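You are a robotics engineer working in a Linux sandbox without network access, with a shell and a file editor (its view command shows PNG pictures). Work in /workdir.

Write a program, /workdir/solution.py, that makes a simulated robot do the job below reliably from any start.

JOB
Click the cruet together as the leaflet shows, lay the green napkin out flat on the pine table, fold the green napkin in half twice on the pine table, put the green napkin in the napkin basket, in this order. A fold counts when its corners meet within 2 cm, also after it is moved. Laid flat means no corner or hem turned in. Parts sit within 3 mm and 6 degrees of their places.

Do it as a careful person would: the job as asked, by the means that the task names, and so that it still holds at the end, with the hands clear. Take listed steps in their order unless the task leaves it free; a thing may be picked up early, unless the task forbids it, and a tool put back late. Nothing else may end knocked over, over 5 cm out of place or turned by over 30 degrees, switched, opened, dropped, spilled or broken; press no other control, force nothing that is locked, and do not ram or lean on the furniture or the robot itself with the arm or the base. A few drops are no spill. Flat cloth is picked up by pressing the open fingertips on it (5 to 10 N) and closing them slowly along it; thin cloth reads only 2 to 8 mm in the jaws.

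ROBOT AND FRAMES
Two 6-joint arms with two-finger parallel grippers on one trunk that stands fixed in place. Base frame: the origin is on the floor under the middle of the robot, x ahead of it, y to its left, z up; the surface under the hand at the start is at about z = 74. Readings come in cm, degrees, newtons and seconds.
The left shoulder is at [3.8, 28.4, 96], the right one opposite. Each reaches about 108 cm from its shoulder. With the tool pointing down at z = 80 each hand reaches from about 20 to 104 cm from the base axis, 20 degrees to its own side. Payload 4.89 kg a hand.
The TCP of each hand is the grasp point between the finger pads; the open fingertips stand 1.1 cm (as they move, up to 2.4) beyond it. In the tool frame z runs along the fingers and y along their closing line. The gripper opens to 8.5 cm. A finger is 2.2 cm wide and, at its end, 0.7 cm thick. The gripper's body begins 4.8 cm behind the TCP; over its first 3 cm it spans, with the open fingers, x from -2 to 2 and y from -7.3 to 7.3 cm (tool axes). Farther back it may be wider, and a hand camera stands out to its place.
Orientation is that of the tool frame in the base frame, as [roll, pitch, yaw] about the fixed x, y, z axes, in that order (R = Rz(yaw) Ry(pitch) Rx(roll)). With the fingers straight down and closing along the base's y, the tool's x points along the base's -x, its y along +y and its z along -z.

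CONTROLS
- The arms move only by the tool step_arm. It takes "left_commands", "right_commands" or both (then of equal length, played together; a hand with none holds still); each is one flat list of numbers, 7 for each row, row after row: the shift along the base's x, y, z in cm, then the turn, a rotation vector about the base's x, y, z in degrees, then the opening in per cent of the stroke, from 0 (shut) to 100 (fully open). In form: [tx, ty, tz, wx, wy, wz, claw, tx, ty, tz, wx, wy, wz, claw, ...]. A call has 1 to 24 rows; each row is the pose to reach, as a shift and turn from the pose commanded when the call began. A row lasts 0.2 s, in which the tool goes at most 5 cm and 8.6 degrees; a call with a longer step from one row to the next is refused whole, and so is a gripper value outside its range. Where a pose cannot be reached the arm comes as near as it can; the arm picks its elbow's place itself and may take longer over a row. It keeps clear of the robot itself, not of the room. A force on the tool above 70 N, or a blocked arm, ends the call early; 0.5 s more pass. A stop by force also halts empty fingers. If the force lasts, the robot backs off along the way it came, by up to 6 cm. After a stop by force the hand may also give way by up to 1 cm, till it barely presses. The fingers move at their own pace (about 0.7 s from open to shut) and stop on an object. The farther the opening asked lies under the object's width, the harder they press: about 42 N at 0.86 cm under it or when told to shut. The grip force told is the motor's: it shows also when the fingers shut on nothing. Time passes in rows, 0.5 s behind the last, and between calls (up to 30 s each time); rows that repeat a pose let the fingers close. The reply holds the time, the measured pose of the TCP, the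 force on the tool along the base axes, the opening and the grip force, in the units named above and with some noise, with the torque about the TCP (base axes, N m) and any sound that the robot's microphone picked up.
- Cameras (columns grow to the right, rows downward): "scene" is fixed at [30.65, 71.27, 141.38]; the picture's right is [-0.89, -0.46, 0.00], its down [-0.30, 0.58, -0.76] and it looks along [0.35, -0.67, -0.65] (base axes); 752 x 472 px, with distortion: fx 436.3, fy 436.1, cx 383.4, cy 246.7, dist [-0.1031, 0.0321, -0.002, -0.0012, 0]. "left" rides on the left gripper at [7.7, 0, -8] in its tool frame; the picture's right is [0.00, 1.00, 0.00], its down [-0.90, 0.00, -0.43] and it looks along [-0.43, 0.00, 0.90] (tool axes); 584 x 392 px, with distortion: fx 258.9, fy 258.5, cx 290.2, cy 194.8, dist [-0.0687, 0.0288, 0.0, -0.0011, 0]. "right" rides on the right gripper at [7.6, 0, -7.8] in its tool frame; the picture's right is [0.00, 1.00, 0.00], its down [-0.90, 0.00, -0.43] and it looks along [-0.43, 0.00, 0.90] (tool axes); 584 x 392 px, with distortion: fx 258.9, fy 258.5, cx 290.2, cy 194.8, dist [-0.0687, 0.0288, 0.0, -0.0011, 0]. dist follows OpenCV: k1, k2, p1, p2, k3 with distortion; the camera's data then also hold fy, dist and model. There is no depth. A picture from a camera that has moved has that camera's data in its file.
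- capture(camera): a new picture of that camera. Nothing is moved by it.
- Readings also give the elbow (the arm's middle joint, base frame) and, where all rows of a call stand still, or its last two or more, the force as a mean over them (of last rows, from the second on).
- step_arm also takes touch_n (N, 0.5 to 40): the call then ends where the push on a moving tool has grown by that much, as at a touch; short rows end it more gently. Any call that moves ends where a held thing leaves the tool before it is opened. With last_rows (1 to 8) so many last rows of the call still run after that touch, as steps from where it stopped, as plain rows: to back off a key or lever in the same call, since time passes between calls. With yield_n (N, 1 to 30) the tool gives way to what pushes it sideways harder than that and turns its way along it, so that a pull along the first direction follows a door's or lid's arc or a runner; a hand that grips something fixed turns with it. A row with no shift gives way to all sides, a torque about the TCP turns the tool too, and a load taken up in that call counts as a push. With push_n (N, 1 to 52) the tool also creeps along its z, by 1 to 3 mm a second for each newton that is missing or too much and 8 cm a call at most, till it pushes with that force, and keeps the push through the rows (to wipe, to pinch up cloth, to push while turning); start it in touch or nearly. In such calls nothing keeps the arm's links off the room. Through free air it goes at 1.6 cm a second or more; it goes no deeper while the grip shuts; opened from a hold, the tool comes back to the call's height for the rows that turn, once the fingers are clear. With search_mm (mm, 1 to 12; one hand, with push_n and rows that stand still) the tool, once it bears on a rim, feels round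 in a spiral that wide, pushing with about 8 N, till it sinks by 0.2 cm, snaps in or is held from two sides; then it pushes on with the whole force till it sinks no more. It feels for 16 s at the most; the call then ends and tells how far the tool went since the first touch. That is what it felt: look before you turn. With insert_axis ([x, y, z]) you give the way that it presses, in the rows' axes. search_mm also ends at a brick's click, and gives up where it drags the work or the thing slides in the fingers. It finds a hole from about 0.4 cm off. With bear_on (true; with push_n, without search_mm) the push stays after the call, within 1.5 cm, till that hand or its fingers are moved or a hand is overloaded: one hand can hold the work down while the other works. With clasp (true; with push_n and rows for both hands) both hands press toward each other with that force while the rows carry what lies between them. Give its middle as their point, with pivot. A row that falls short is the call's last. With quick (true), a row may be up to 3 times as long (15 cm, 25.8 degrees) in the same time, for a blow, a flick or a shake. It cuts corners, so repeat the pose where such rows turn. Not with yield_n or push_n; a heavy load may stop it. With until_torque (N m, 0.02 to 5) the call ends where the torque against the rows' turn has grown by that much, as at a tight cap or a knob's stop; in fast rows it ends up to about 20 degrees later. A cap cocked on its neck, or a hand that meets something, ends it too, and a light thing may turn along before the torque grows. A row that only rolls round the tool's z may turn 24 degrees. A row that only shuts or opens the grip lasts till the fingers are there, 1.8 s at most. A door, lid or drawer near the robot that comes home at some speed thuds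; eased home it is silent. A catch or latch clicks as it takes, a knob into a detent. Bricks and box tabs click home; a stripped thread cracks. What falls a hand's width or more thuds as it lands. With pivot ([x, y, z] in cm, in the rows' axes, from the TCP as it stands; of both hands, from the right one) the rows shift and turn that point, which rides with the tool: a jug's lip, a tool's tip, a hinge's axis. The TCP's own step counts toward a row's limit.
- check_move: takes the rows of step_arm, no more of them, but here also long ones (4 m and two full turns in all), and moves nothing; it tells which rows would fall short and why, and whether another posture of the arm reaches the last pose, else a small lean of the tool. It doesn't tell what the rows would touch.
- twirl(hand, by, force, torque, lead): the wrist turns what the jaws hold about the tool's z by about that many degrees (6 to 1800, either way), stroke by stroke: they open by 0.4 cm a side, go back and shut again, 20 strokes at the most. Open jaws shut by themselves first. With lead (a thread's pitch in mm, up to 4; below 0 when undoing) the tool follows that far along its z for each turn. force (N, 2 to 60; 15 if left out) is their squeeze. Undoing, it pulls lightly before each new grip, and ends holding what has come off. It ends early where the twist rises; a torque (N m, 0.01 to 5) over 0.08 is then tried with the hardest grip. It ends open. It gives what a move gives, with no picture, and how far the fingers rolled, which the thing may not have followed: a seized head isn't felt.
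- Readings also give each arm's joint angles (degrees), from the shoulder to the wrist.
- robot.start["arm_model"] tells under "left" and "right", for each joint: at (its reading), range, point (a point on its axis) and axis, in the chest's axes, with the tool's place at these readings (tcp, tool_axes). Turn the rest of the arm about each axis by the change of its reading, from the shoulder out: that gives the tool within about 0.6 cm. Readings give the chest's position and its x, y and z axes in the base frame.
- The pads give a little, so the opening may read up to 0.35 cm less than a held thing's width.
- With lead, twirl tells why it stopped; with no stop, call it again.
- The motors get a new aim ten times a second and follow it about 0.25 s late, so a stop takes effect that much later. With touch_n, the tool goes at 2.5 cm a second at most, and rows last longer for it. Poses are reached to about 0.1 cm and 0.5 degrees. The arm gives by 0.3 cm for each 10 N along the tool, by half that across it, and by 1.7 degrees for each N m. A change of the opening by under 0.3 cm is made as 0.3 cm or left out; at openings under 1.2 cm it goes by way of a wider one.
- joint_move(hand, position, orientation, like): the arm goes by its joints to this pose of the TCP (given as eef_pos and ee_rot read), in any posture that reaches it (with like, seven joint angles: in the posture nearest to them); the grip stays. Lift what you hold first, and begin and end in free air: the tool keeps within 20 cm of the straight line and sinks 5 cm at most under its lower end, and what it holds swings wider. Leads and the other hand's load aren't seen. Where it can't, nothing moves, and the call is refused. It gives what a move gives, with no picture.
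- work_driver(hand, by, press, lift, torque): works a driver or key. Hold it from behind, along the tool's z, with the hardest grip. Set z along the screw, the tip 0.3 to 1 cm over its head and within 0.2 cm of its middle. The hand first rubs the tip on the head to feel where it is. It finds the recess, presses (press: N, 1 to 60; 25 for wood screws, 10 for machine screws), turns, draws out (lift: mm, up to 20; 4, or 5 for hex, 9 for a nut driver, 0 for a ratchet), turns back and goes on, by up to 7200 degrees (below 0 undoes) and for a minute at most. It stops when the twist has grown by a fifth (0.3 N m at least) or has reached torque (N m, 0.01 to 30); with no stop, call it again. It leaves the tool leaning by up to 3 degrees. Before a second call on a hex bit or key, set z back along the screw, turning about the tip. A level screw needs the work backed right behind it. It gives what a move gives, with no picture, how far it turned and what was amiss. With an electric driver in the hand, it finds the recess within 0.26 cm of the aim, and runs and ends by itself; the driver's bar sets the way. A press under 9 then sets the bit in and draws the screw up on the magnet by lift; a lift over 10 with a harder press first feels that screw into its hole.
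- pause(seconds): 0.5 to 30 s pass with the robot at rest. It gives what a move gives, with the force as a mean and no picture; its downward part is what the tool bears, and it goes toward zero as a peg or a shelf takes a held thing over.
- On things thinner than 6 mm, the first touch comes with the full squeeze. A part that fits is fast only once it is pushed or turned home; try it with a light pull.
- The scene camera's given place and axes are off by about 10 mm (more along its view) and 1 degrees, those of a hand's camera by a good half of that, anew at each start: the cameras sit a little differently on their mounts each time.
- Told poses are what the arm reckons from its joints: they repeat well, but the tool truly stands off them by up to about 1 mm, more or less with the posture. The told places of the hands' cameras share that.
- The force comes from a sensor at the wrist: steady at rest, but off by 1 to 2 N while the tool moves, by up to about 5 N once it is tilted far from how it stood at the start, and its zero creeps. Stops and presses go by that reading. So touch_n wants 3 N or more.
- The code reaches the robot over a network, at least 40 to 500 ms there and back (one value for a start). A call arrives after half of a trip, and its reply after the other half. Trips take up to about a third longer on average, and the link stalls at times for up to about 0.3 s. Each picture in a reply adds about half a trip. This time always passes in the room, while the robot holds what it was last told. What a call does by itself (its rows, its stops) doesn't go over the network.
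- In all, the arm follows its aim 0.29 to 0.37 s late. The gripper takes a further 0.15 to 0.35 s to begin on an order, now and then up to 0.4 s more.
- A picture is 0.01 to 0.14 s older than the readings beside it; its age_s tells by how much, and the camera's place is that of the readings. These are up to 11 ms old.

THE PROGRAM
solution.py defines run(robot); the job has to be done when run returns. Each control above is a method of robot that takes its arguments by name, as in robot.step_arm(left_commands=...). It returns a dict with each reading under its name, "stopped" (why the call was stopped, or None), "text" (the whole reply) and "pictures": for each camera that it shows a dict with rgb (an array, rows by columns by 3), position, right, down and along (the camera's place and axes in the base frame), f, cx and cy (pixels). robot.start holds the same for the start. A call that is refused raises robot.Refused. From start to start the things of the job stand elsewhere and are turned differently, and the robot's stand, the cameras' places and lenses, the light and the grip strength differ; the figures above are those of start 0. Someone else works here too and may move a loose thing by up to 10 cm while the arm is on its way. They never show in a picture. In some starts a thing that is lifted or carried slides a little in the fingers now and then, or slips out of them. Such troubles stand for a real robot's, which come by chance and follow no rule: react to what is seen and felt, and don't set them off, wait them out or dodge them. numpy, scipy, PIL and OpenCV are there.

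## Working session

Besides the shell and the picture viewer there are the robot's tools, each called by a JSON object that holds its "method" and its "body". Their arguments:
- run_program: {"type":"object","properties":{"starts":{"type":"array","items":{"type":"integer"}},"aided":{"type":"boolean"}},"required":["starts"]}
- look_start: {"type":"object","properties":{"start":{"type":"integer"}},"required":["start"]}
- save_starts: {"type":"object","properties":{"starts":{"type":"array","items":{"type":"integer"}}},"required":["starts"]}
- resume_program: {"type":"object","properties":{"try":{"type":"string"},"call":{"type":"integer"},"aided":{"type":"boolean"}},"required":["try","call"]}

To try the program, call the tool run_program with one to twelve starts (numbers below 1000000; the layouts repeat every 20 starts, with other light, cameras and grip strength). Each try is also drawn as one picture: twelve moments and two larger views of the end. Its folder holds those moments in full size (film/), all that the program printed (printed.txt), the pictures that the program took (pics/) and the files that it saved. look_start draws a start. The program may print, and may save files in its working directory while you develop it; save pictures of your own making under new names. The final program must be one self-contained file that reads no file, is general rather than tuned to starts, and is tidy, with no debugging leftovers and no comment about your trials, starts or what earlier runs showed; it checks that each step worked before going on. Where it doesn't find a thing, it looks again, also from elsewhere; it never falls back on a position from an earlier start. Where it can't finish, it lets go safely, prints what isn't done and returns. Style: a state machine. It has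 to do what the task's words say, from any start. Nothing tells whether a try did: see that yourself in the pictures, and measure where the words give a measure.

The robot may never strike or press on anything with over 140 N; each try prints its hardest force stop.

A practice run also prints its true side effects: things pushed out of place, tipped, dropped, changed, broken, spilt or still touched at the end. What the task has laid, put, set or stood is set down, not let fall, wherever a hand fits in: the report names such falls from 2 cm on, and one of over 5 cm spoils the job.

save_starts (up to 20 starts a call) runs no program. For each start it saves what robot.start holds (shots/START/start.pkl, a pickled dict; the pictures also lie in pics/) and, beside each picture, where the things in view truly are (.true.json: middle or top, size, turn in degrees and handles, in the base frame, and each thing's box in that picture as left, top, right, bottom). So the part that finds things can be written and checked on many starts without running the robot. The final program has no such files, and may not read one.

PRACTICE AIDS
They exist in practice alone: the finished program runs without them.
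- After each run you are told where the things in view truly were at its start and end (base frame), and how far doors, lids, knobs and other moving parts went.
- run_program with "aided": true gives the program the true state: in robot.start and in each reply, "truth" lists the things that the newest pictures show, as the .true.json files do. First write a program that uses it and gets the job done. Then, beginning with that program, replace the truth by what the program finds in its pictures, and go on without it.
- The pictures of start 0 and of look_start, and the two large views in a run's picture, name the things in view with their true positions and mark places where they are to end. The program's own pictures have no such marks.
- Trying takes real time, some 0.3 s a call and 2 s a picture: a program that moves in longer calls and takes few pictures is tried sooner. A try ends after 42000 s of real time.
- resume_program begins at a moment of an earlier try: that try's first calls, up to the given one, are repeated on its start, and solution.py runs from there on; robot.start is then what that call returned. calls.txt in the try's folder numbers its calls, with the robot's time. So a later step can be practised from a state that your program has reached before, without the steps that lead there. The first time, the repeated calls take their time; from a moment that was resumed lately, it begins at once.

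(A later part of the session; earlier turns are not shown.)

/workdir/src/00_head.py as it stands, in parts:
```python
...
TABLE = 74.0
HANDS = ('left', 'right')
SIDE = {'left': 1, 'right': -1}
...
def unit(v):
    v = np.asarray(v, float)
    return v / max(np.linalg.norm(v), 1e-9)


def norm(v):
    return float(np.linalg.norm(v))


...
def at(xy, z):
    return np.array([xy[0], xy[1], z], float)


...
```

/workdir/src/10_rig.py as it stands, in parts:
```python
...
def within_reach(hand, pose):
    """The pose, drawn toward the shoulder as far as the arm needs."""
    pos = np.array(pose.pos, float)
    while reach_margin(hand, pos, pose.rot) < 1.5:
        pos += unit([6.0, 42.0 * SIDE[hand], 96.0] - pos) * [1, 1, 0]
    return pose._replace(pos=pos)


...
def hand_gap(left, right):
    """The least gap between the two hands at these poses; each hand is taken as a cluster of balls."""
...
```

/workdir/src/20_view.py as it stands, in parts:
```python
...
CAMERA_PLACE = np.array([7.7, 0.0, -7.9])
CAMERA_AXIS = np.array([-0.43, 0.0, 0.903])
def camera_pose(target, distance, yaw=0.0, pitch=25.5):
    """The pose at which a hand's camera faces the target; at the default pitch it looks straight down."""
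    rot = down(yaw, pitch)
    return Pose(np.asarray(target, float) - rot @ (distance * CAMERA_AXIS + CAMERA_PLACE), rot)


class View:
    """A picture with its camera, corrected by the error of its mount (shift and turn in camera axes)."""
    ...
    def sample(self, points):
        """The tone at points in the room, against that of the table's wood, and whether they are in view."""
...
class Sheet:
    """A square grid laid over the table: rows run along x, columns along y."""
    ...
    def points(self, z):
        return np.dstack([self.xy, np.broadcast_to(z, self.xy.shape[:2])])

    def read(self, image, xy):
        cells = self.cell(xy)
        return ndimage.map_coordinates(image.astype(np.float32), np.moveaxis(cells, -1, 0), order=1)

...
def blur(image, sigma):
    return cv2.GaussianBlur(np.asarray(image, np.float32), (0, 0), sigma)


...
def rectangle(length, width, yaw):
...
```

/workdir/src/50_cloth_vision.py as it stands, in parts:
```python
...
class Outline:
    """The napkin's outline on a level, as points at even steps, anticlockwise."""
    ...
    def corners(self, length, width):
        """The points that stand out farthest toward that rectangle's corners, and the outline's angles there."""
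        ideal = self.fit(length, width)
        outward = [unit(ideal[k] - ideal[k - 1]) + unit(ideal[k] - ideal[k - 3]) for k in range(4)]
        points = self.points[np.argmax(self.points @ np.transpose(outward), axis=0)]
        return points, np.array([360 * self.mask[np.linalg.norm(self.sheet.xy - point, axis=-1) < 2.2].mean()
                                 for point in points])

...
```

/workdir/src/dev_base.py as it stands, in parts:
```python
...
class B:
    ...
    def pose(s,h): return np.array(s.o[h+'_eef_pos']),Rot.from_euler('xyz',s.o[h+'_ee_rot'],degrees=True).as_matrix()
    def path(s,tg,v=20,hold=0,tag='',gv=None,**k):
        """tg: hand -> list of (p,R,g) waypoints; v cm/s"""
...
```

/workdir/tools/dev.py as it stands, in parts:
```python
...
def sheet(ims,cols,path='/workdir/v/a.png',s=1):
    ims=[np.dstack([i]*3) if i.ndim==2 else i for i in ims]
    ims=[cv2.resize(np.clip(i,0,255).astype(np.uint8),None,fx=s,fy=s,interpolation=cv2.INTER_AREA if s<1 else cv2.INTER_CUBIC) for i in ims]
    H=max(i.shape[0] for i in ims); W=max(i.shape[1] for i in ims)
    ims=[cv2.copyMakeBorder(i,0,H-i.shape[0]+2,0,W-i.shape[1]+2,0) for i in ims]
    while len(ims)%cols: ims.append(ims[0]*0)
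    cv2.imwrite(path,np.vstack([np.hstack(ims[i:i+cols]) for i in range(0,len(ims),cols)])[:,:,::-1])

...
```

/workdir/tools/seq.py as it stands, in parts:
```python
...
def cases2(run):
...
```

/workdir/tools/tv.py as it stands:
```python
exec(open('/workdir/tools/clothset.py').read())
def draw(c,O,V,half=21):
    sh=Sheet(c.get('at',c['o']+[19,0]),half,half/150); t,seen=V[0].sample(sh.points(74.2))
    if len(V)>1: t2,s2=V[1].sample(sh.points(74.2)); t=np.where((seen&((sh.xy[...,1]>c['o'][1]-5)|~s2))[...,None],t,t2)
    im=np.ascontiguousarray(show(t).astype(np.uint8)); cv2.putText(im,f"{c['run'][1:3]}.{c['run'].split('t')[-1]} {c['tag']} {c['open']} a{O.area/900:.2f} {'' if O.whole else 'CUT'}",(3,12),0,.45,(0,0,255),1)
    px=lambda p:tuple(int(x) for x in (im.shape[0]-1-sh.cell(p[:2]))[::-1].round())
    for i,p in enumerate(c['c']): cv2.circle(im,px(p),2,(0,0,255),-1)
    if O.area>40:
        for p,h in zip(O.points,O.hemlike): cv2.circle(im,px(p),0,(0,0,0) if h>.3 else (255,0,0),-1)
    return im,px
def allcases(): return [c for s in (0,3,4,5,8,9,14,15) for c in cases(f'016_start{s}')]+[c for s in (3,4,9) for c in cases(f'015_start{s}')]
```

View /workdir/v/a.png

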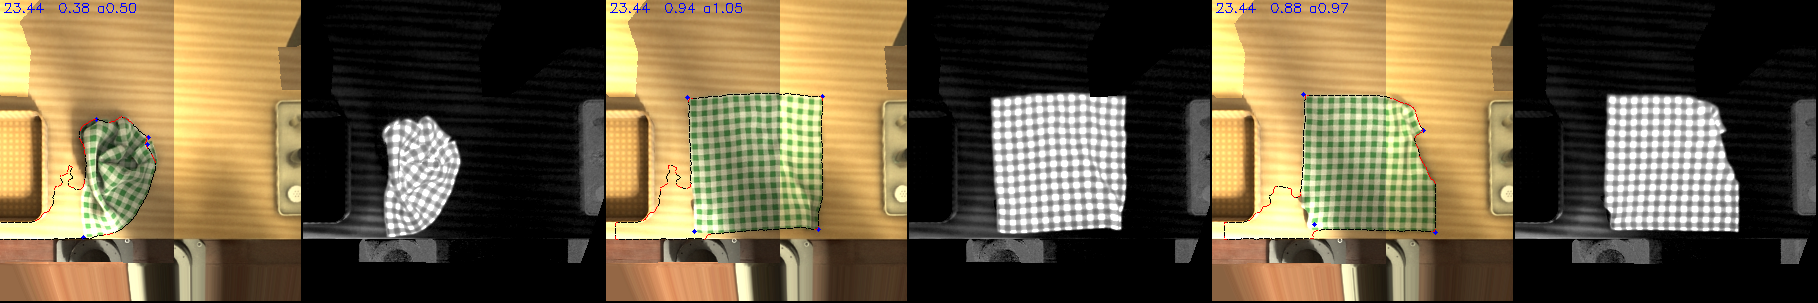

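```bash
cd /workdir; grep -B6 "^PINCH" runs/017_start3/log.txt | cut -c1-150 | tail -30; echo; grep -B5 "^PINCH" runs/018_start3/log.txt | cut -c1-150 | tail -14; echo; grep -B5 "^PINCH" runs/019_start3/log.txt | cut -c1-150 | tail -22; awk '/STATE fold_again/{c=1} c' runs/022_start55/log.txt | head -12 | cut -c1-150; cat src/20_view.py
```

```text
#4 t=308.2 l [57.84, 14.61, 76.83] F[-0.1, -0.1, 0.2] w4.52 g0.1 r [54.55, -11.93, 76.85] F[-0.9, -0.4, 1.1] w4.47 g0.2   
#5 t=309.6 l [57.83, 14.6, 76.32] F[0.1, 0.6, 4.6] w4.55 g0.8 r [54.58, -11.94, 76.45] F[-1.0, -0.2, 0.8] w4.47 g0.0 push_n  
#6 t=313.7 l [57.86, 14.58, 76.56] F[1.2, 0.8, 7.0] w0.43 g0.0 r [54.57, -11.98, 76.63] F[-0.1, -0.1, 4.4] w0.49 g0.6 push_n  
#7 t=315.4 l [57.89, 14.56, 76.56] F[-0.5, 0.8, 7.0] w0.2 g28.9 r [54.58, -11.97, 76.62] F[-2.1, 0.0, 5.2] w0.2 g30.0   
#8 t=317.9 l [57.83, 14.69, 77.17] F[0.0, -0.4, -0.1] w0.2 g30.0 r [54.58, -11.95, 77.23] F[-1.0, 0.3, 0.8] w0.2 g29.9   
PINCH 0 4.5 {'left': 0.2, 'right': 0.2}
--
#18 t=340.5 l [47.97, 52.01, 106.07] F[0.0, 0.1, 0.1] w8.53 g0.0   
#19 t=343.7 r [49.67, -10.45, 76.91] F[-0.5, -0.7, 0.9] w4.47 g0.1   
#20 t=345.1 r [49.69, -10.46, 76.61] F[-1.1, -0.3, 1.4] w4.47 g0.1 push_n  
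#21 t=349.4 r [49.74, -10.46, 76.67] F[-0.8, 0.1, 6.0] w0.81 g0.1 push_n  
#22 t=355.4 r [49.7, -10.47, 76.66] F[0.2, -0.3, 5.3] w0.23 g7.3   
#23 t=356.9 r [49.61, -10.48, 77.39] F[-0.7, -0.4, 0.7] w0.23 g7.4   
PINCH 0 4.5 {'right': 0.23}
--
#25 t=359.8 r [49.6, -10.49, 81.32] F[-0.2, -0.4, 1.1] w4.55 g0.0   
#26 t=361.4 r [49.72, -10.46, 76.76] F[-0.3, 0.1, 2.0] w5.05 g0.0   
#27 t=362.8 r [49.74, -10.47, 76.39] F[-1.0, 0.2, 0.9] w5.08 g0.1 push_n  
#28 t=367.3 r [49.73, -10.47, 76.64] F[-1.7, -0.3, 7.9] w0.61 g3.9 push_n  
#29 t=373.3 r [49.73, -10.47, 76.64] F[-1.5, -0.4, 8.4] w0.61 g4.2   
#30 t=375.4 r [49.65, -10.5, 77.32] F[-0.1, -0.1, 0.1] w0.29 g29.2   
PINCH 1 4.5 {'right': 0.29}
--
#39 t=392.5 l [49.5, 7.1, 86.41] F[0.0, 0.0, -0.2] w6.53 g0.1   
#40 t=394.3 l [49.54, 7.19, 76.5] F[0.1, -0.4, 0.2] w6.53 g0.1   
#41 t=395.8 l [49.55, 7.13, 75.89] F[-3.2, 0.8, 16.2] w6.73 g4.7 push_n  
#42 t=401.1 l [49.7, 7.16, 76.61] F[-0.7, 1.0, 12.1] w0.49 g0.1 push_n  
#43 t=402.7 l [49.7, 7.13, 76.61] F[0.1, 0.8, 11.7] w0.29 g29.6   
#44 t=404.3 l [49.53, 7.15, 77.14] F[0.1, 0.6, -0.4] w0.29 g30.0   
PINCH 0 6.5 {'left': 0.29}

--
#19 t=347.4 l [58.37, 0.5, 76.68] F[0.2, 0.0, 0.1] w5.51 g0.0   
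#20 t=348.8 l [58.41, 0.45, 76.1] F[-2.9, 0.1, 14.1] w5.63 g3.4 push_n  
#21 t=352.2 l [58.49, 0.5, 76.57] F[0.3, 2.2, 10.9] w0.43 g0.1 push_n  
#22 t=353.6 l [58.49, 0.51, 76.56] F[0.0, 2.2, 10.9] w0.2 g30.1   
#23 t=355.3 l [58.37, 0.58, 77.14] F[0.3, 0.0, -0.2] w0.2 g29.9   
PINCH 0 5.5 {'left': 0.2}
--
#35 t=379.3 l [58.46, 10.45, 76.65] F[0.1, -0.3, 0.7] w5.48 g0.1   
#36 t=380.7 l [58.51, 10.38, 76.13] F[-2.6, -0.1, 12.9] w5.63 g3.9 push_n  
#37 t=384.1 l [58.55, 10.42, 76.61] F[0.7, -1.2, 8.9] w0.72 g4.5 push_n  
#38 t=390.2 l [58.55, 10.41, 76.61] F[0.3, -1.3, 8.9] w0.72 g5.2   
#39 t=392.3 l [58.43, 10.42, 77.18] F[0.1, 0.4, 0.3] w0.2 g29.7   
PINCH 0 5.5 {'left': 0.2}

PINCH 0 4.5 {'left': 0.2, 'right': 0.2}
--
#16 t=344.1 l [58.41, 0.45, 76.0] F[0.1, 0.1, 0.2] w8.0 g0.1   
#17 t=345.6 l [58.45, 0.41, 75.36] F[-2.7, 1.2, 12.5] w8.21 g5.2 push_n  
#18 t=352.6 l [58.47, 0.35, 76.61] F[0.6, -0.6, 10.1] w1.13 g20.3 push_n  
#19 t=353.8 l [58.47, 0.35, 76.61] F[0.4, -0.5, 9.6] w1.13 g20.1   
#20 t=356.1 l [58.39, 0.49, 77.09] F[0.3, -0.1, -0.3] w0.23 g30.6   
PINCH 8 10 1.8 0.23
--
#27 t=368.8 l [57.69, -0.21, 75.95] F[-0.1, 0.2, 0.3] w8.29 g0.0   
#28 t=371.0 l [57.84, -0.29, 75.21] F[-0.6, 0.0, 19.6] w8.41 g10.1 push_n  
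#29 t=476.9 l [57.85, -0.31, 72.61] F[-2.9, -0.8, 24.4] w8.79 g0.8 push_n  
#30 t=482.9 l [57.85, -0.31, 72.61] F[-3.1, -0.6, 23.8] w8.79 g0.1   
#31 t=484.5 l [57.71, -0.22, 73.08] F[1.2, -0.9, 7.3] w8.61 g2.1   
PINCH 8 25 1.8 8.61
--
#42 t=500.2 l [57.64, 11.32, 76.42] F[0.1, -0.3, 0.9] w4.52 g0.0   
#43 t=501.7 l [57.7, 11.32, 76.32] F[-1.4, 0.2, 7.2] w4.55 g0.6 push_n  
#44 t=505.1 l [57.66, 11.27, 76.61] F[0.2, -0.6, 6.6] w0.52 g3.7 push_n  
#45 t=511.1 l [57.66, 11.27, 76.61] F[0.3, -0.4, 6.5] w0.52 g3.2   
#46 t=512.6 l [57.64, 11.35, 77.24] F[-0.3, -0.7, -0.2] w0.29 g30.2   
PINCH 0.29
STATE fold_again
#178 t=352.0 l [47.92, 52.01, 105.97] F[0.3, -1.0, 1.0] w8.53 g0.1   
#179 t=354.2 r [56.87, -5.67, 87.78] F[0.2, 1.4, 1.1] w6.48 g0.1   
#180 t=355.8 r [56.92, -5.65, 80.72] F[-0.3, 0.7, 0.7] w6.48 g0.1   
#181 t=358.6 r [56.9, -5.64, 76.08] F[0.0, 1.1, 0.9] w6.48 g0.1 touch_n  
#182 t=360.0 r [56.92, -5.62, 75.88] F[-2.0, 0.1, 9.1] w6.57 g2.2 push_n  
#183 t=365.0 r [56.94, -5.66, 76.55] F[-0.9, 0.8, 9.5] w0.52 g4.7 push_n  
#184 t=371.0 r [56.94, -5.66, 76.55] F[-1.0, 1.0, 9.6] w0.52 g3.8   
#185 t=373.1 r [56.9, -5.62, 77.22] F[-0.2, 1.7, -0.4] w0.24 g36.7   
PINCH {'right': 0.24}
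   pic 186 scene
NAP gathered [[13.2, -11.9, 0.1], [14.8, 10.2, 0.1], [12.1, 12.0, 0.1], [13.3, -10.9, 0.2]] top 4.8 open 0.41 d [1.0, 3.2, 21.2, 22.2, 22.9, 23.9] lan
# ---------------------------------------------------------------- cameras

CAMERA_PLACE = np.array([7.7, 0.0, -7.9])
CAMERA_AXIS = np.array([-0.43, 0.0, 0.903])


def camera_pose(target, distance, yaw=0.0, pitch=25.5):
    """The pose at which a hand's camera faces the target; at the default pitch it looks straight down."""
    rot = down(yaw, pitch)
    return Pose(np.asarray(target, float) - rot @ (distance * CAMERA_AXIS + CAMERA_PLACE), rot)


class View:
    """A picture with its camera, corrected by the error of its mount (shift and turn in camera axes)."""

    def __init__(self, picture, mount, wood, opening, holding=False):
        self.rgb = np.ascontiguousarray(picture['rgb'])
        self.tone = np.log(self.rgb + np.float32(6)) - np.float32(wood)
        self.matrix = np.array([[picture['f'], 0, picture['cx']],
                                [0, picture.get('fy', picture['f']), picture['cy']], [0, 0, 1.0]])
        self.dist = np.array(picture.get('dist', np.zeros(5)), float)
        self.told = np.array(picture['position'], float), np.array([picture[k] for k in ('right', 'down', 'along')]).T
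        self.remount(mount)
        self.clear = self._past_fingers(opening, holding)

    def remount(self, mount):
        origin, axes = self.told
        self.origin = origin + axes @ mount[:3]
        self.axes = axes @ Rotation.from_rotvec(mount[3:], degrees=True).as_matrix()

    def project(self, points):
        local = (np.asarray(points, float) - self.origin) @ self.axes
        depth = np.maximum(local[..., 2], 1e-3)
        x, y = np.clip(local[..., 0] / depth, -2, 2), np.clip(local[..., 1] / depth, -2, 2)
        k1, k2, p1, p2, k3 = self.dist
        r = x * x + y * y
        scale = 1 + r * (k1 + r * (k2 + r * k3))
        bent = np.stack([x * scale + 2 * p1 * x * y + p2 * (r + 2 * x * x),
                         y * scale + p1 * (r + 2 * y * y) + 2 * p2 * x * y], -1)
        return bent * np.diag(self.matrix)[:2] + self.matrix[:2, 2]

    def local_rays(self, pixels):
        flat = cv2.undistortPoints(np.asarray(pixels, float).reshape(-1, 1, 2), self.matrix, self.dist)[:, 0]
        rays = np.column_stack([flat, np.ones(len(flat))])
        return rays / np.linalg.norm(rays, axis=1, keepdims=True)

    def on_plane(self, pixels, z):
        rays = self.local_rays(pixels) @ self.axes.T
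        return self.origin + rays * ((z - self.origin[2]) / rays[:, 2])[:, None]



    def _past_fingers(self, opening, holding):
        """The pixels that the hand itself leaves free."""
        to_camera = np.array([[0, 1, 0], [-CAMERA_AXIS[2], 0, CAMERA_AXIS[0]], CAMERA_AXIS])
        end, half = tip(opening), opening / 2
        blocks = [[(2.2, -4.8, -4.5, 4.5), (3.0, -6.0, -4.5, 4.5)]]
        for side in (1, -1):
            inner = -0.3 if holding else half - 0.25
            pad = [(1.35, end + 0.2, inner, half + 1.1), (1.35, end - 4.0, inner, half + 1.8)]
            link = [(1.6, end - 3.0, half - 0.3, half + 2.4), (2.2, -5.0, 0.5, 7.5)]
            blocks += [[(x, z, side * a, side * b) for x, z, a, b in block] for block in (pad, link)]
        clear = np.ones(self.rgb.shape[:2], np.uint8)
        for block in blocks:
            corners = np.array([(s * x, y, z) for x, z, *ys in block for y in ys for s in (1, -1)])
            pixels = self.project(self.told[0] + (corners - CAMERA_PLACE) @ (self.told[1] @ to_camera).T)
            cv2.fillConvexPoly(clear, cv2.convexHull(np.round(pixels).astype(np.int32)), 0)
        return clear

    def sample(self, points):
        """The tone at points in the room, against that of the table's wood, and whether they are in view."""
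        pixels = self.project(points).astype(np.float32)
        grid = pixels.reshape(-1, pixels.shape[-2], 2)
        tone = cv2.remap(self.tone, grid, None, cv2.INTER_LINEAR, borderMode=cv2.BORDER_REPLICATE)
        seen = cv2.remap(self.clear, grid, None, cv2.INTER_NEAREST)
        return tone.reshape(np.shape(points)), seen.reshape(np.shape(points)[:-1]) > 0


class Sheet:
    """A square grid laid over the table: rows run along x, columns along y."""

    def __init__(self, centre, half, step):
        self.step = step
        count = 2 * int(round(half / step)) + 1
        self.corner = np.asarray(centre, float)[:2] - count // 2 * step
        self.xy = self.place(np.indices((count, count)).transpose(1, 2, 0))

    def place(self, cells):
        return self.corner + np.asarray(cells) * self.step

    def cell(self, xy):
        return (np.asarray(xy) - self.corner) / self.step

    def points(self, z):
        return np.dstack([self.xy, np.broadcast_to(z, self.xy.shape[:2])])

    def read(self, image, xy):
        cells = self.cell(xy)
        return ndimage.map_coordinates(image.astype(np.float32), np.moveaxis(cells, -1, 0), order=1)

    def peak(self, score):
        cell = np.unravel_index(np.argmax(score), score.shape)
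        return self.place(cell), float(score[cell])


def blur(image, sigma):
    return cv2.GaussianBlur(np.asarray(image, np.float32), (0, 0), sigma)


def circle(radius, centre=(0.0, 0.0)):
    """An outline: points, and their outward normals."""
    normals = heading(np.linspace(0, 360, 90, endpoint=False)).T
    return np.asarray(centre) + radius * normals, normals


def rectangle(length, width, yaw):
    points, normals = [], []
    for quarter in range(4):
        normal = heading(yaw + 90 * quarter)
        out, along = (width, length) if quarter % 2 else (length, width)
        for offset in np.arange(1.5 - along / 2, along / 2 - 1.4, 0.2):
            points.append(normal * out / 2 + offset * across(normal))
            normals.append(normal)
    return np.array(points), np.array(normals)


class Edges:
    """The edges that pictures show at one height. With a tint, only those count at which the
    tone changes that way from the outside of an outline to its inside."""

    def __init__(self, views, sheet, z, tint=None, faint=0.2):
        self.sheet, self.order = sheet, 2 if tint is None else 1
        self.field, self.weight = np.zeros(sheet.xy.shape, np.float32), np.zeros(sheet.xy.shape[:2], np.float32)
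        for view in views:
            tone, seen = view.sample(sheet.points(z))
            tone = blur(tone if tint is None else tone @ np.float32(tint), max(0.8, 0.05 / sheet.step))
            gx, gy = np.gradient(tone, sheet.step, axis=(0, 1))
            if tint is None:
                power = (gx * gx + gy * gy).mean(2) + faint ** 2
                field = np.dstack([(gx * gx - gy * gy).mean(2) / power, 2 * (gx * gy).mean(2) / power])
            else:
                field = -np.dstack([gx, gy]) / np.sqrt(gx * gx + gy * gy + faint ** 2)[..., None]
            self.field += field * seen[..., None]
            self.weight += seen

    def match(self, *outlines):
        """For each cell, how well the edges follow the outlines placed there, from -1 to 1."""
        points, normals = (np.vstack(part) for part in zip(*outlines))
        reach = int(np.abs(points).max() / self.sheet.step) + 2
        cells = points / self.sheet.step + reach
        angle = self.order * np.arctan2(normals[:, 1], normals[:, 0])
        low, rest = np.floor(cells).astype(int), cells % 1

        def gather(image, values):
            kernel = np.zeros((2 * reach + 1,) * 2, np.float32)
            for corner in np.ndindex(2, 2):
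                np.add.at(kernel, tuple((low + corner).T), values * np.abs(1 - rest - corner).prod(1))
            return cv2.filter2D(image, -1, kernel / len(points), borderType=cv2.BORDER_CONSTANT)

        total = gather(self.field[..., 0], np.cos(angle)) + gather(self.field[..., 1], np.sin(angle))
        return total / np.maximum(gather(self.weight, 1.0) + 0.15, 0.7)
```

```bash
cd /workdir
grep -B9 -m1 "TOO CLOSE" runs/023_start58/log.txt | cut -c1-200; grep -m1 GRIPS runs/023_start58/log.txt;  grep -B5 -m1 "TOO CLOSE" runs/023_start40/log.txt | cut -c1-200; cat src/xr.py; cat tools/mock2.py; head -c 1500 src/x15.py
```

```text
#63 t=133.3 l [64.47, 8.73, 76.37] F[-0.3, 0.3, 1.4] w4.51 g0.1 r [49.93, 7.36, 76.51] F[1.2, -0.5, 0.8] w4.51 g0.4 push_n  
#64 t=136.4 l [64.49, 8.71, 76.62] F[-1.4, 0.9, 8.2] w0.57 g3.9 r [50.0, 7.38, 76.73] F[-0.5, 0.7, 6.9] w0.48 g2.8 push_n  
#65 t=142.5 l [64.49, 8.71, 76.62] F[-1.4, 0.9, 7.9] w0.57 g4.0 r [49.98, 7.4, 76.71] F[0.1, -0.1, 6.5] w0.21 g39.1   
REGRIP {'left': (0.57, 4.0)}
#66 t=145.1 l [64.42, 8.81, 76.67] F[0.3, 0.0, 0.6] w1.64 g0.0   
#67 t=146.8 l [64.4, 8.78, 76.65] F[0.5, -0.1, 2.5] w0.44 g0.4   
#68 t=148.5 l [64.44, 8.82, 76.67] F[0.6, 0.0, 2.6] w0.17 g39.9   
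#69 t=150.3 l [64.43, 8.81, 77.41] F[0.1, 0.4, -0.1] w0.17 g40.0 r [49.99, 7.4, 77.33] F[0.7, -0.4, 0.3] w0.21 g39.6   
PINCH {'left': 0.17, 'right': 0.21} [40.0, 39.6]
TOO CLOSE -0.51 [array([ 59.5       ,   6.64615377, 109.38341667]), array([ 59.5       ,  -7.89095316, 109.38341667])]
GRIPS 18.32 0.0 0.25 [[23.2, 9.3, -42], [8.6, 8.2, -113]]
STRETCH 12.75 2.55
#121 t=256.9 l [43.47, 5.48, 91.33] F[0.1, -0.6, -0.2] w0.2 g37.1 r [43.52, -7.57, 91.43] F[-0.6, -0.3, -0.1] w0.23 g36.5   
#122 t=261.8 l [82.52, 5.37, 77.45] F[-0.3, 0.2, -0.4] w0.2 g36.8 r [82.49, -7.6, 77.4] F[-0.6, -0.4, 0.0] w0.23 g36.5   
   pic 123 scene
NAP held [[13.9, -8.9, 0.1], [10.0, 9.0, 0.1], [39.0, 8.9, 0.1], [33.5, -7.2, 0.1]] top 2.8 open 0.66 d [17.0, 18.3, 19.7, 28.5, 29.0, 30.8] lane [46.5, -1.1]
TOO CLOSE -0.05 [array([82.5       ,  5.27547807, 76.83341667]), array([82.5       , -7.46957117, 76.83341667])]
X=np.array([1.,0]); Y=np.array([0,1.]); Z2=np.zeros(2)
def again(robot,edge=36.5,basket=(51.7,32.5)):
    r=Rig(robot); n=Hands(r); n.edge=edge; n.basket=BASKET._replace(centre=np.array(basket),yaw=0); n.middle=basket[1]-32; n.o=np.array([edge,n.middle]); return r,n
def fit(c):
    w=np.ones(4); sg=np.sign(across(c[1]-c[0])@(c[2]-c[1])); q=np.array([heading(sg*90*i)*21.2 for i in range(4)]); z=c@[1,1j]; q=q@[1,1j]
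    for _ in range(20):
        zm,qm=w@z/w.sum(),w@q/w.sum(); R=(w*(z-zm)*np.conj(q-qm)).sum(); R/=abs(R); f=zm+R*(q-qm); e=abs(f-z); w=1/(.3+e)**2
    return np.column_stack([f.real,f.imag]),e
def grab(n,ps,span,force=7):
    todo=dict(ps)
    for t in range(3):
        ok=n.pinch(todo,span=span+.5*t,force=force); log('PINCH',t,span,{h:n.rig.width(h) for h in todo})
        todo={h:p for h,p in todo.items() if h not in ok}
        if not todo:
            if len(ps)==2: n.take_line()
            return True
        n.rig.move({h:[Pose(opening=span)] for h in todo}); n.rise(todo,4)
    n.unpinch({h:Z2 for h in ps},force=0); return False
exec(open('/workdir/tools/mock.py').read().split("if __name__")[0])
if sys.argv[1:]: exec(open('/workdir/src/'+sys.argv[1]+'.py').read())
C=[c for c in allcases() if c['open']<.99 and c['tag'][-1] in 't01'][::4]; OS=[(Outline(vs(c),c['o']+[19,0]),c['o']) for c in C]
for j,(edge,by,L) in enumerate(((51.5,17.5,8),(31.5,22.5,4),(46.5,32,0),(51.5,27.5,19),(36.5,16.3,9),(36.5,32.5,3),(36.5,27,15))):
    m=Mock(); LOG=open('log.txt','w'); r=Rig(m); o=np.array([edge,by-32]); N=Napkin(r,edge,BASKET._replace(centre=o+[15,32],yaw=2),TRAY._replace(centre=o+[16,-35],yaw=7)); ways=''
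    if sys.argv[1:]: VAR.update(variant(L))
    r.look=lambda h:None
    def up(): r.travel({h:within_reach(h,camera_pose(at(N.lane(23)+[0,12*SIDE[h]],74),42,0,10))._replace(opening=WIDE) for h in HANDS})
    for k,(O,o0) in enumerate(OS):
        up(); N.outline=moved(O,o-o0); p=N.hem_grips(); m.lose={3:'left',4:'right'}.get(k)
        if p: N.lay_out(*p); ways+='+-'[p[1]<0]
        else: ways+='0'; N.shake_out()
    t=m.o['time']; up(); N.outline=shape(N.lane(21),29.3,29.3,4); N.smooth([0,1,2,3]); up(); N.fold_once(); up(); N.outline=shape(N.lane(19)-[0,4],29.3,14.5,3); N.fold_again(); up()
    N.outline=shape(N.lane(13),13,14.5,3); N.stow(); up(); N.outline=shape(N.basket.centre,14.5,14.5,3); N.shake_out(); up(); r.park(*HANDS)
    print(edge,by,m._n,ways,'t/lay',round(t/len(OS)),'rest',round(m.o['time']-t),m.worst,flush=True); LOG.flush(); os.system("grep -E -B1 'CLOSE|Error|fell' log.txt | cut -c1-170 | head -8; grep -c TRAIL log.txt")
@guarded
def run(robot):
    import pickle
    r=Rig(robot); r.travel({h:Pose(np.array([60,25.*SIDE[h],100]),down(),4.5) for h in HANDS}); rng=np.random.default_rng(int(abs(robot.start['left_eef_pos'][0])*100)); out=[]
    for k in range(110):
        c=np.array([rng.uniform(48,70),rng.uniform(-28,18)]); an=rng.uniform(-10,190); sp=rng.uniform(12,24); le=rng.choice([0,10,20]); u=heading(an)
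        side=across(u)*np.sign(across(u)[1]); ps={}
        for h in HANDS:
            yaw=wrap(an-90); ps[h]=reaching(h,at(c+SIDE[h]*u*sp/2,96),yaw,lean=-SIDE[h]*side*le,opening=4.5,level=True); ps[h]=ps[h]._replace(pos=ps[h].pos-[0,0,21])
        cmd={}
        for h in HANDS:
            b=r.aim[h]; t=Rotation.from_matrix(ps[h].rot@b.rot.T).as_rotvec(degrees=True); d=ps[h].pos-b.pos
            cmd[h+'_commands']=[float(x) for x in [*(d+[0,10*SIDE[h],12]),*t,50,*d,*t,50]]
        o=robot.check_move(**cmd); g=hand_gap(*ps.values())
        log(k,c,an,sp,le,g,[round(reach_margin(h,ps[h].pos,ps[h].rot),1) for h in HANDS],o['text'][:400].replace('\n',' | '),list(o) if k==0 else ''); out.append((c,an,sp,le,{h:tuple(p) for h,p in ps.items()},o['text']))
    pickle.dump(out,open('chk.pkl','wb'))
```

```bash
cd /workdir; cat > /tmp/t.py <<'E'
exec(open('/workdir/tools/seq.py').read().split("if __name__")[0])
rows=[]
for d in sorted(glob.glob('/workdir/runs/02[23]_start*')):
    for c in cases2(os.path.basename(d)):
        if c['open']<.93: continue
        V=vs(c)[-2:]; O=Outline(V,c['c'][:,:2].mean(0))
        if O.area>900: continue
        P=O.corners(30,30)[0]; mid=P.mean(0)
        def ncc(p,r):
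            sh=Sheet(p,r,.1); inside=np.linalg.norm(sh.xy-p,axis=-1)<r; out=[]
            for z in np.arange(-.6,3.01,.1):
                S=[v.sample(sh.points(74+z)) for v in V]; m=inside&S[0][1]&S[1][1]
                out.append(np.corrcoef(*(blur(t[...,0],2)[m] for t,_ in S))[0,1] if m.sum()>50 else -1)
            return -.6+.1*np.argmax(out),max(out),out[8]
        base=ncc(mid,5)
        for p in P:
            j=np.argmin(np.linalg.norm(c['c'][:,:2]-p,axis=1)); q=p+1.3*unit(mid-p)
            rows.append((c['c'][j,2]-74,base[0],*ncc(q,1.3),ncc(p+6*unit(mid-p),2)[0],c['run'][-2:],c['open']))
rows.sort()
A=np.array([r[:6] for r in rows]); low=A[:,0]<.25
print('flat',low.sum(),'base',np.percentile(A[:,1],[0,10,50,90,100]).round(2)); 
for n,v in(('z',A[low,2]),('z-base',A[low,2]-A[low,1]),('z-near',A[low,2]-A[low,5]),('best',A[low,3]),('at.2',A[low,4])): print(n,np.percentile(v,[0,5,25,50,75,90,95,100]).round(2))
for r in rows:
    if r[0]>=.25: print(np.round(r[:6],2).tolist(),r[6:])
E
python3 /tmp/t.py 2>&1 | tail -50
```

```text
flat 119 base [-0.1  0.   0.1  0.3  0.5]
z [-0.6  -0.6  -0.6   0.1   0.25  0.4   0.62  3.  ]
z-base [-1.1 -0.8 -0.5  0.   0.1  0.3  0.6  2.9]
z-near [-3.5  -1.01 -0.3  -0.1   0.    0.2   0.31  2.1 ]
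best [-1.   -1.   -1.    0.98  0.99  1.    1.    1.  ]
at.2 [-1.   -1.   -1.    0.96  0.98  0.99  0.99  1.  ]
[0.3, 0.2, 0.2, 0.99, 0.99, 0.1] ('43', 0.99)
[0.3, 0.2, 1.0, 0.98, 0.68, 0.5] ('58', 0.95)
[0.4, 0.3, 0.4, 0.97, 0.95, 0.3] ('47', 0.98)
[0.5, 0.0, 0.2, 0.99, 0.99, 0.2] ('48', 0.95)
[0.5, 0.5, 0.4, 0.96, 0.93, 0.5] ('47', 0.97)
[0.6, 0.1, 0.4, 0.98, 0.95, 0.3] ('47', 0.97)
[0.7, 0.2, 0.4, 0.98, 0.97, 0.3] ('47', 1.0)
[0.7, 0.2, 0.5, 0.99, 0.91, 0.2] ('59', 0.97)
[0.8, 0.1, 0.6, 0.93, 0.8, 0.8] ('55', 0.93)
[0.8, 0.4, -0.6, -1.0, -1.0, 0.6] ('54', 0.98)
[0.9, 0.4, 0.8, 0.91, 0.7, 0.5] ('54', 0.98)
[1.0, 0.1, 0.2, 0.89, 0.89, 0.4] ('47', 0.98)
[1.0, 0.1, 0.6, 0.86, 0.79, 0.6] ('47', 0.98)
[1.4, 0.2, -0.6, -1.0, -1.0, -0.6] ('55', 0.96)
[1.6, 0.0, 0.0, 0.98, 0.95, 0.0] ('45', 0.98)
[1.6, 0.0, 0.1, 0.98, 0.96, 0.0] ('45', 1.0)
[1.7, 0.2, 0.4, 0.97, 0.95, 0.2] ('56', 0.95)
[1.9, -0.1, 0.8, 0.9, 0.76, 0.2] ('48', 0.98)
[2.0, 0.0, 0.7, 0.91, 0.83, 0.1] ('45', 0.99)
[2.1, 0.0, 0.8, 0.93, 0.61, 0.2] ('48', 0.96)
[2.6, -0.1, 0.2, 0.94, 0.94, 0.0] ('45', 0.99)
```

```bash
cd /workdir; cat > /tmp/t.py <<'E'
exec(open('/workdir/tools/seq.py').read().split("if __name__")[0])
V=vs(cases2('023_start58')[3]); v=V[0]; ims=[]
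tc=np.array([[0,1,0],[-CAMERA_AXIS[2],0,CAMERA_AXIS[0]],CAMERA_AXIS])
def fake(pose):
    ax=tc@pose.rot.T
    return View(dict(rgb=v.rgb,f=258.9,cx=290,cy=195,dist=v.dist,position=pose.pos+pose.rot@CAMERA_PLACE,right=ax[0],down=ax[1],along=ax[2]),np.zeros(6),np.zeros(3),8.5)
for edge,ly in((51.5,-15),(51.5,-4.5),(31.5,-10)):
  for shift,spread,dist,pitch in((0,12,42,10),(0,12,42,0),(4,12,44,10),(4,11,46,5),(6,11,48,5),(8,12,46,10),(5,12,50,15)):
    t=np.array([edge+23,ly]); sh=Sheet(t,30,.25); s=0; pp=[]
    for h in HANDS:
        p0=camera_pose(at(t+[shift,spread*SIDE[h]],TABLE),dist,0,pitch); p=within_reach(h,p0); pp.append(p._replace(opening=8.5)); s=s+fake(p).sample(sh.points(74.2))[1]*1
    im=np.ascontiguousarray(np.repeat(np.uint8(s*120)[::-1,::-1,None],3,2)); cv2.rectangle(im,(60,60),(180,180),(255,0,0)); cv2.putText(im,f'{shift} {spread} {dist} {pitch} g{hand_gap(*pp):.0f}',(3,12),0,.45,(0,0,255)); ims.append(im)
sheet(ims,7)
E
python3 /tmp/t.py
```

```text
(no output)
```

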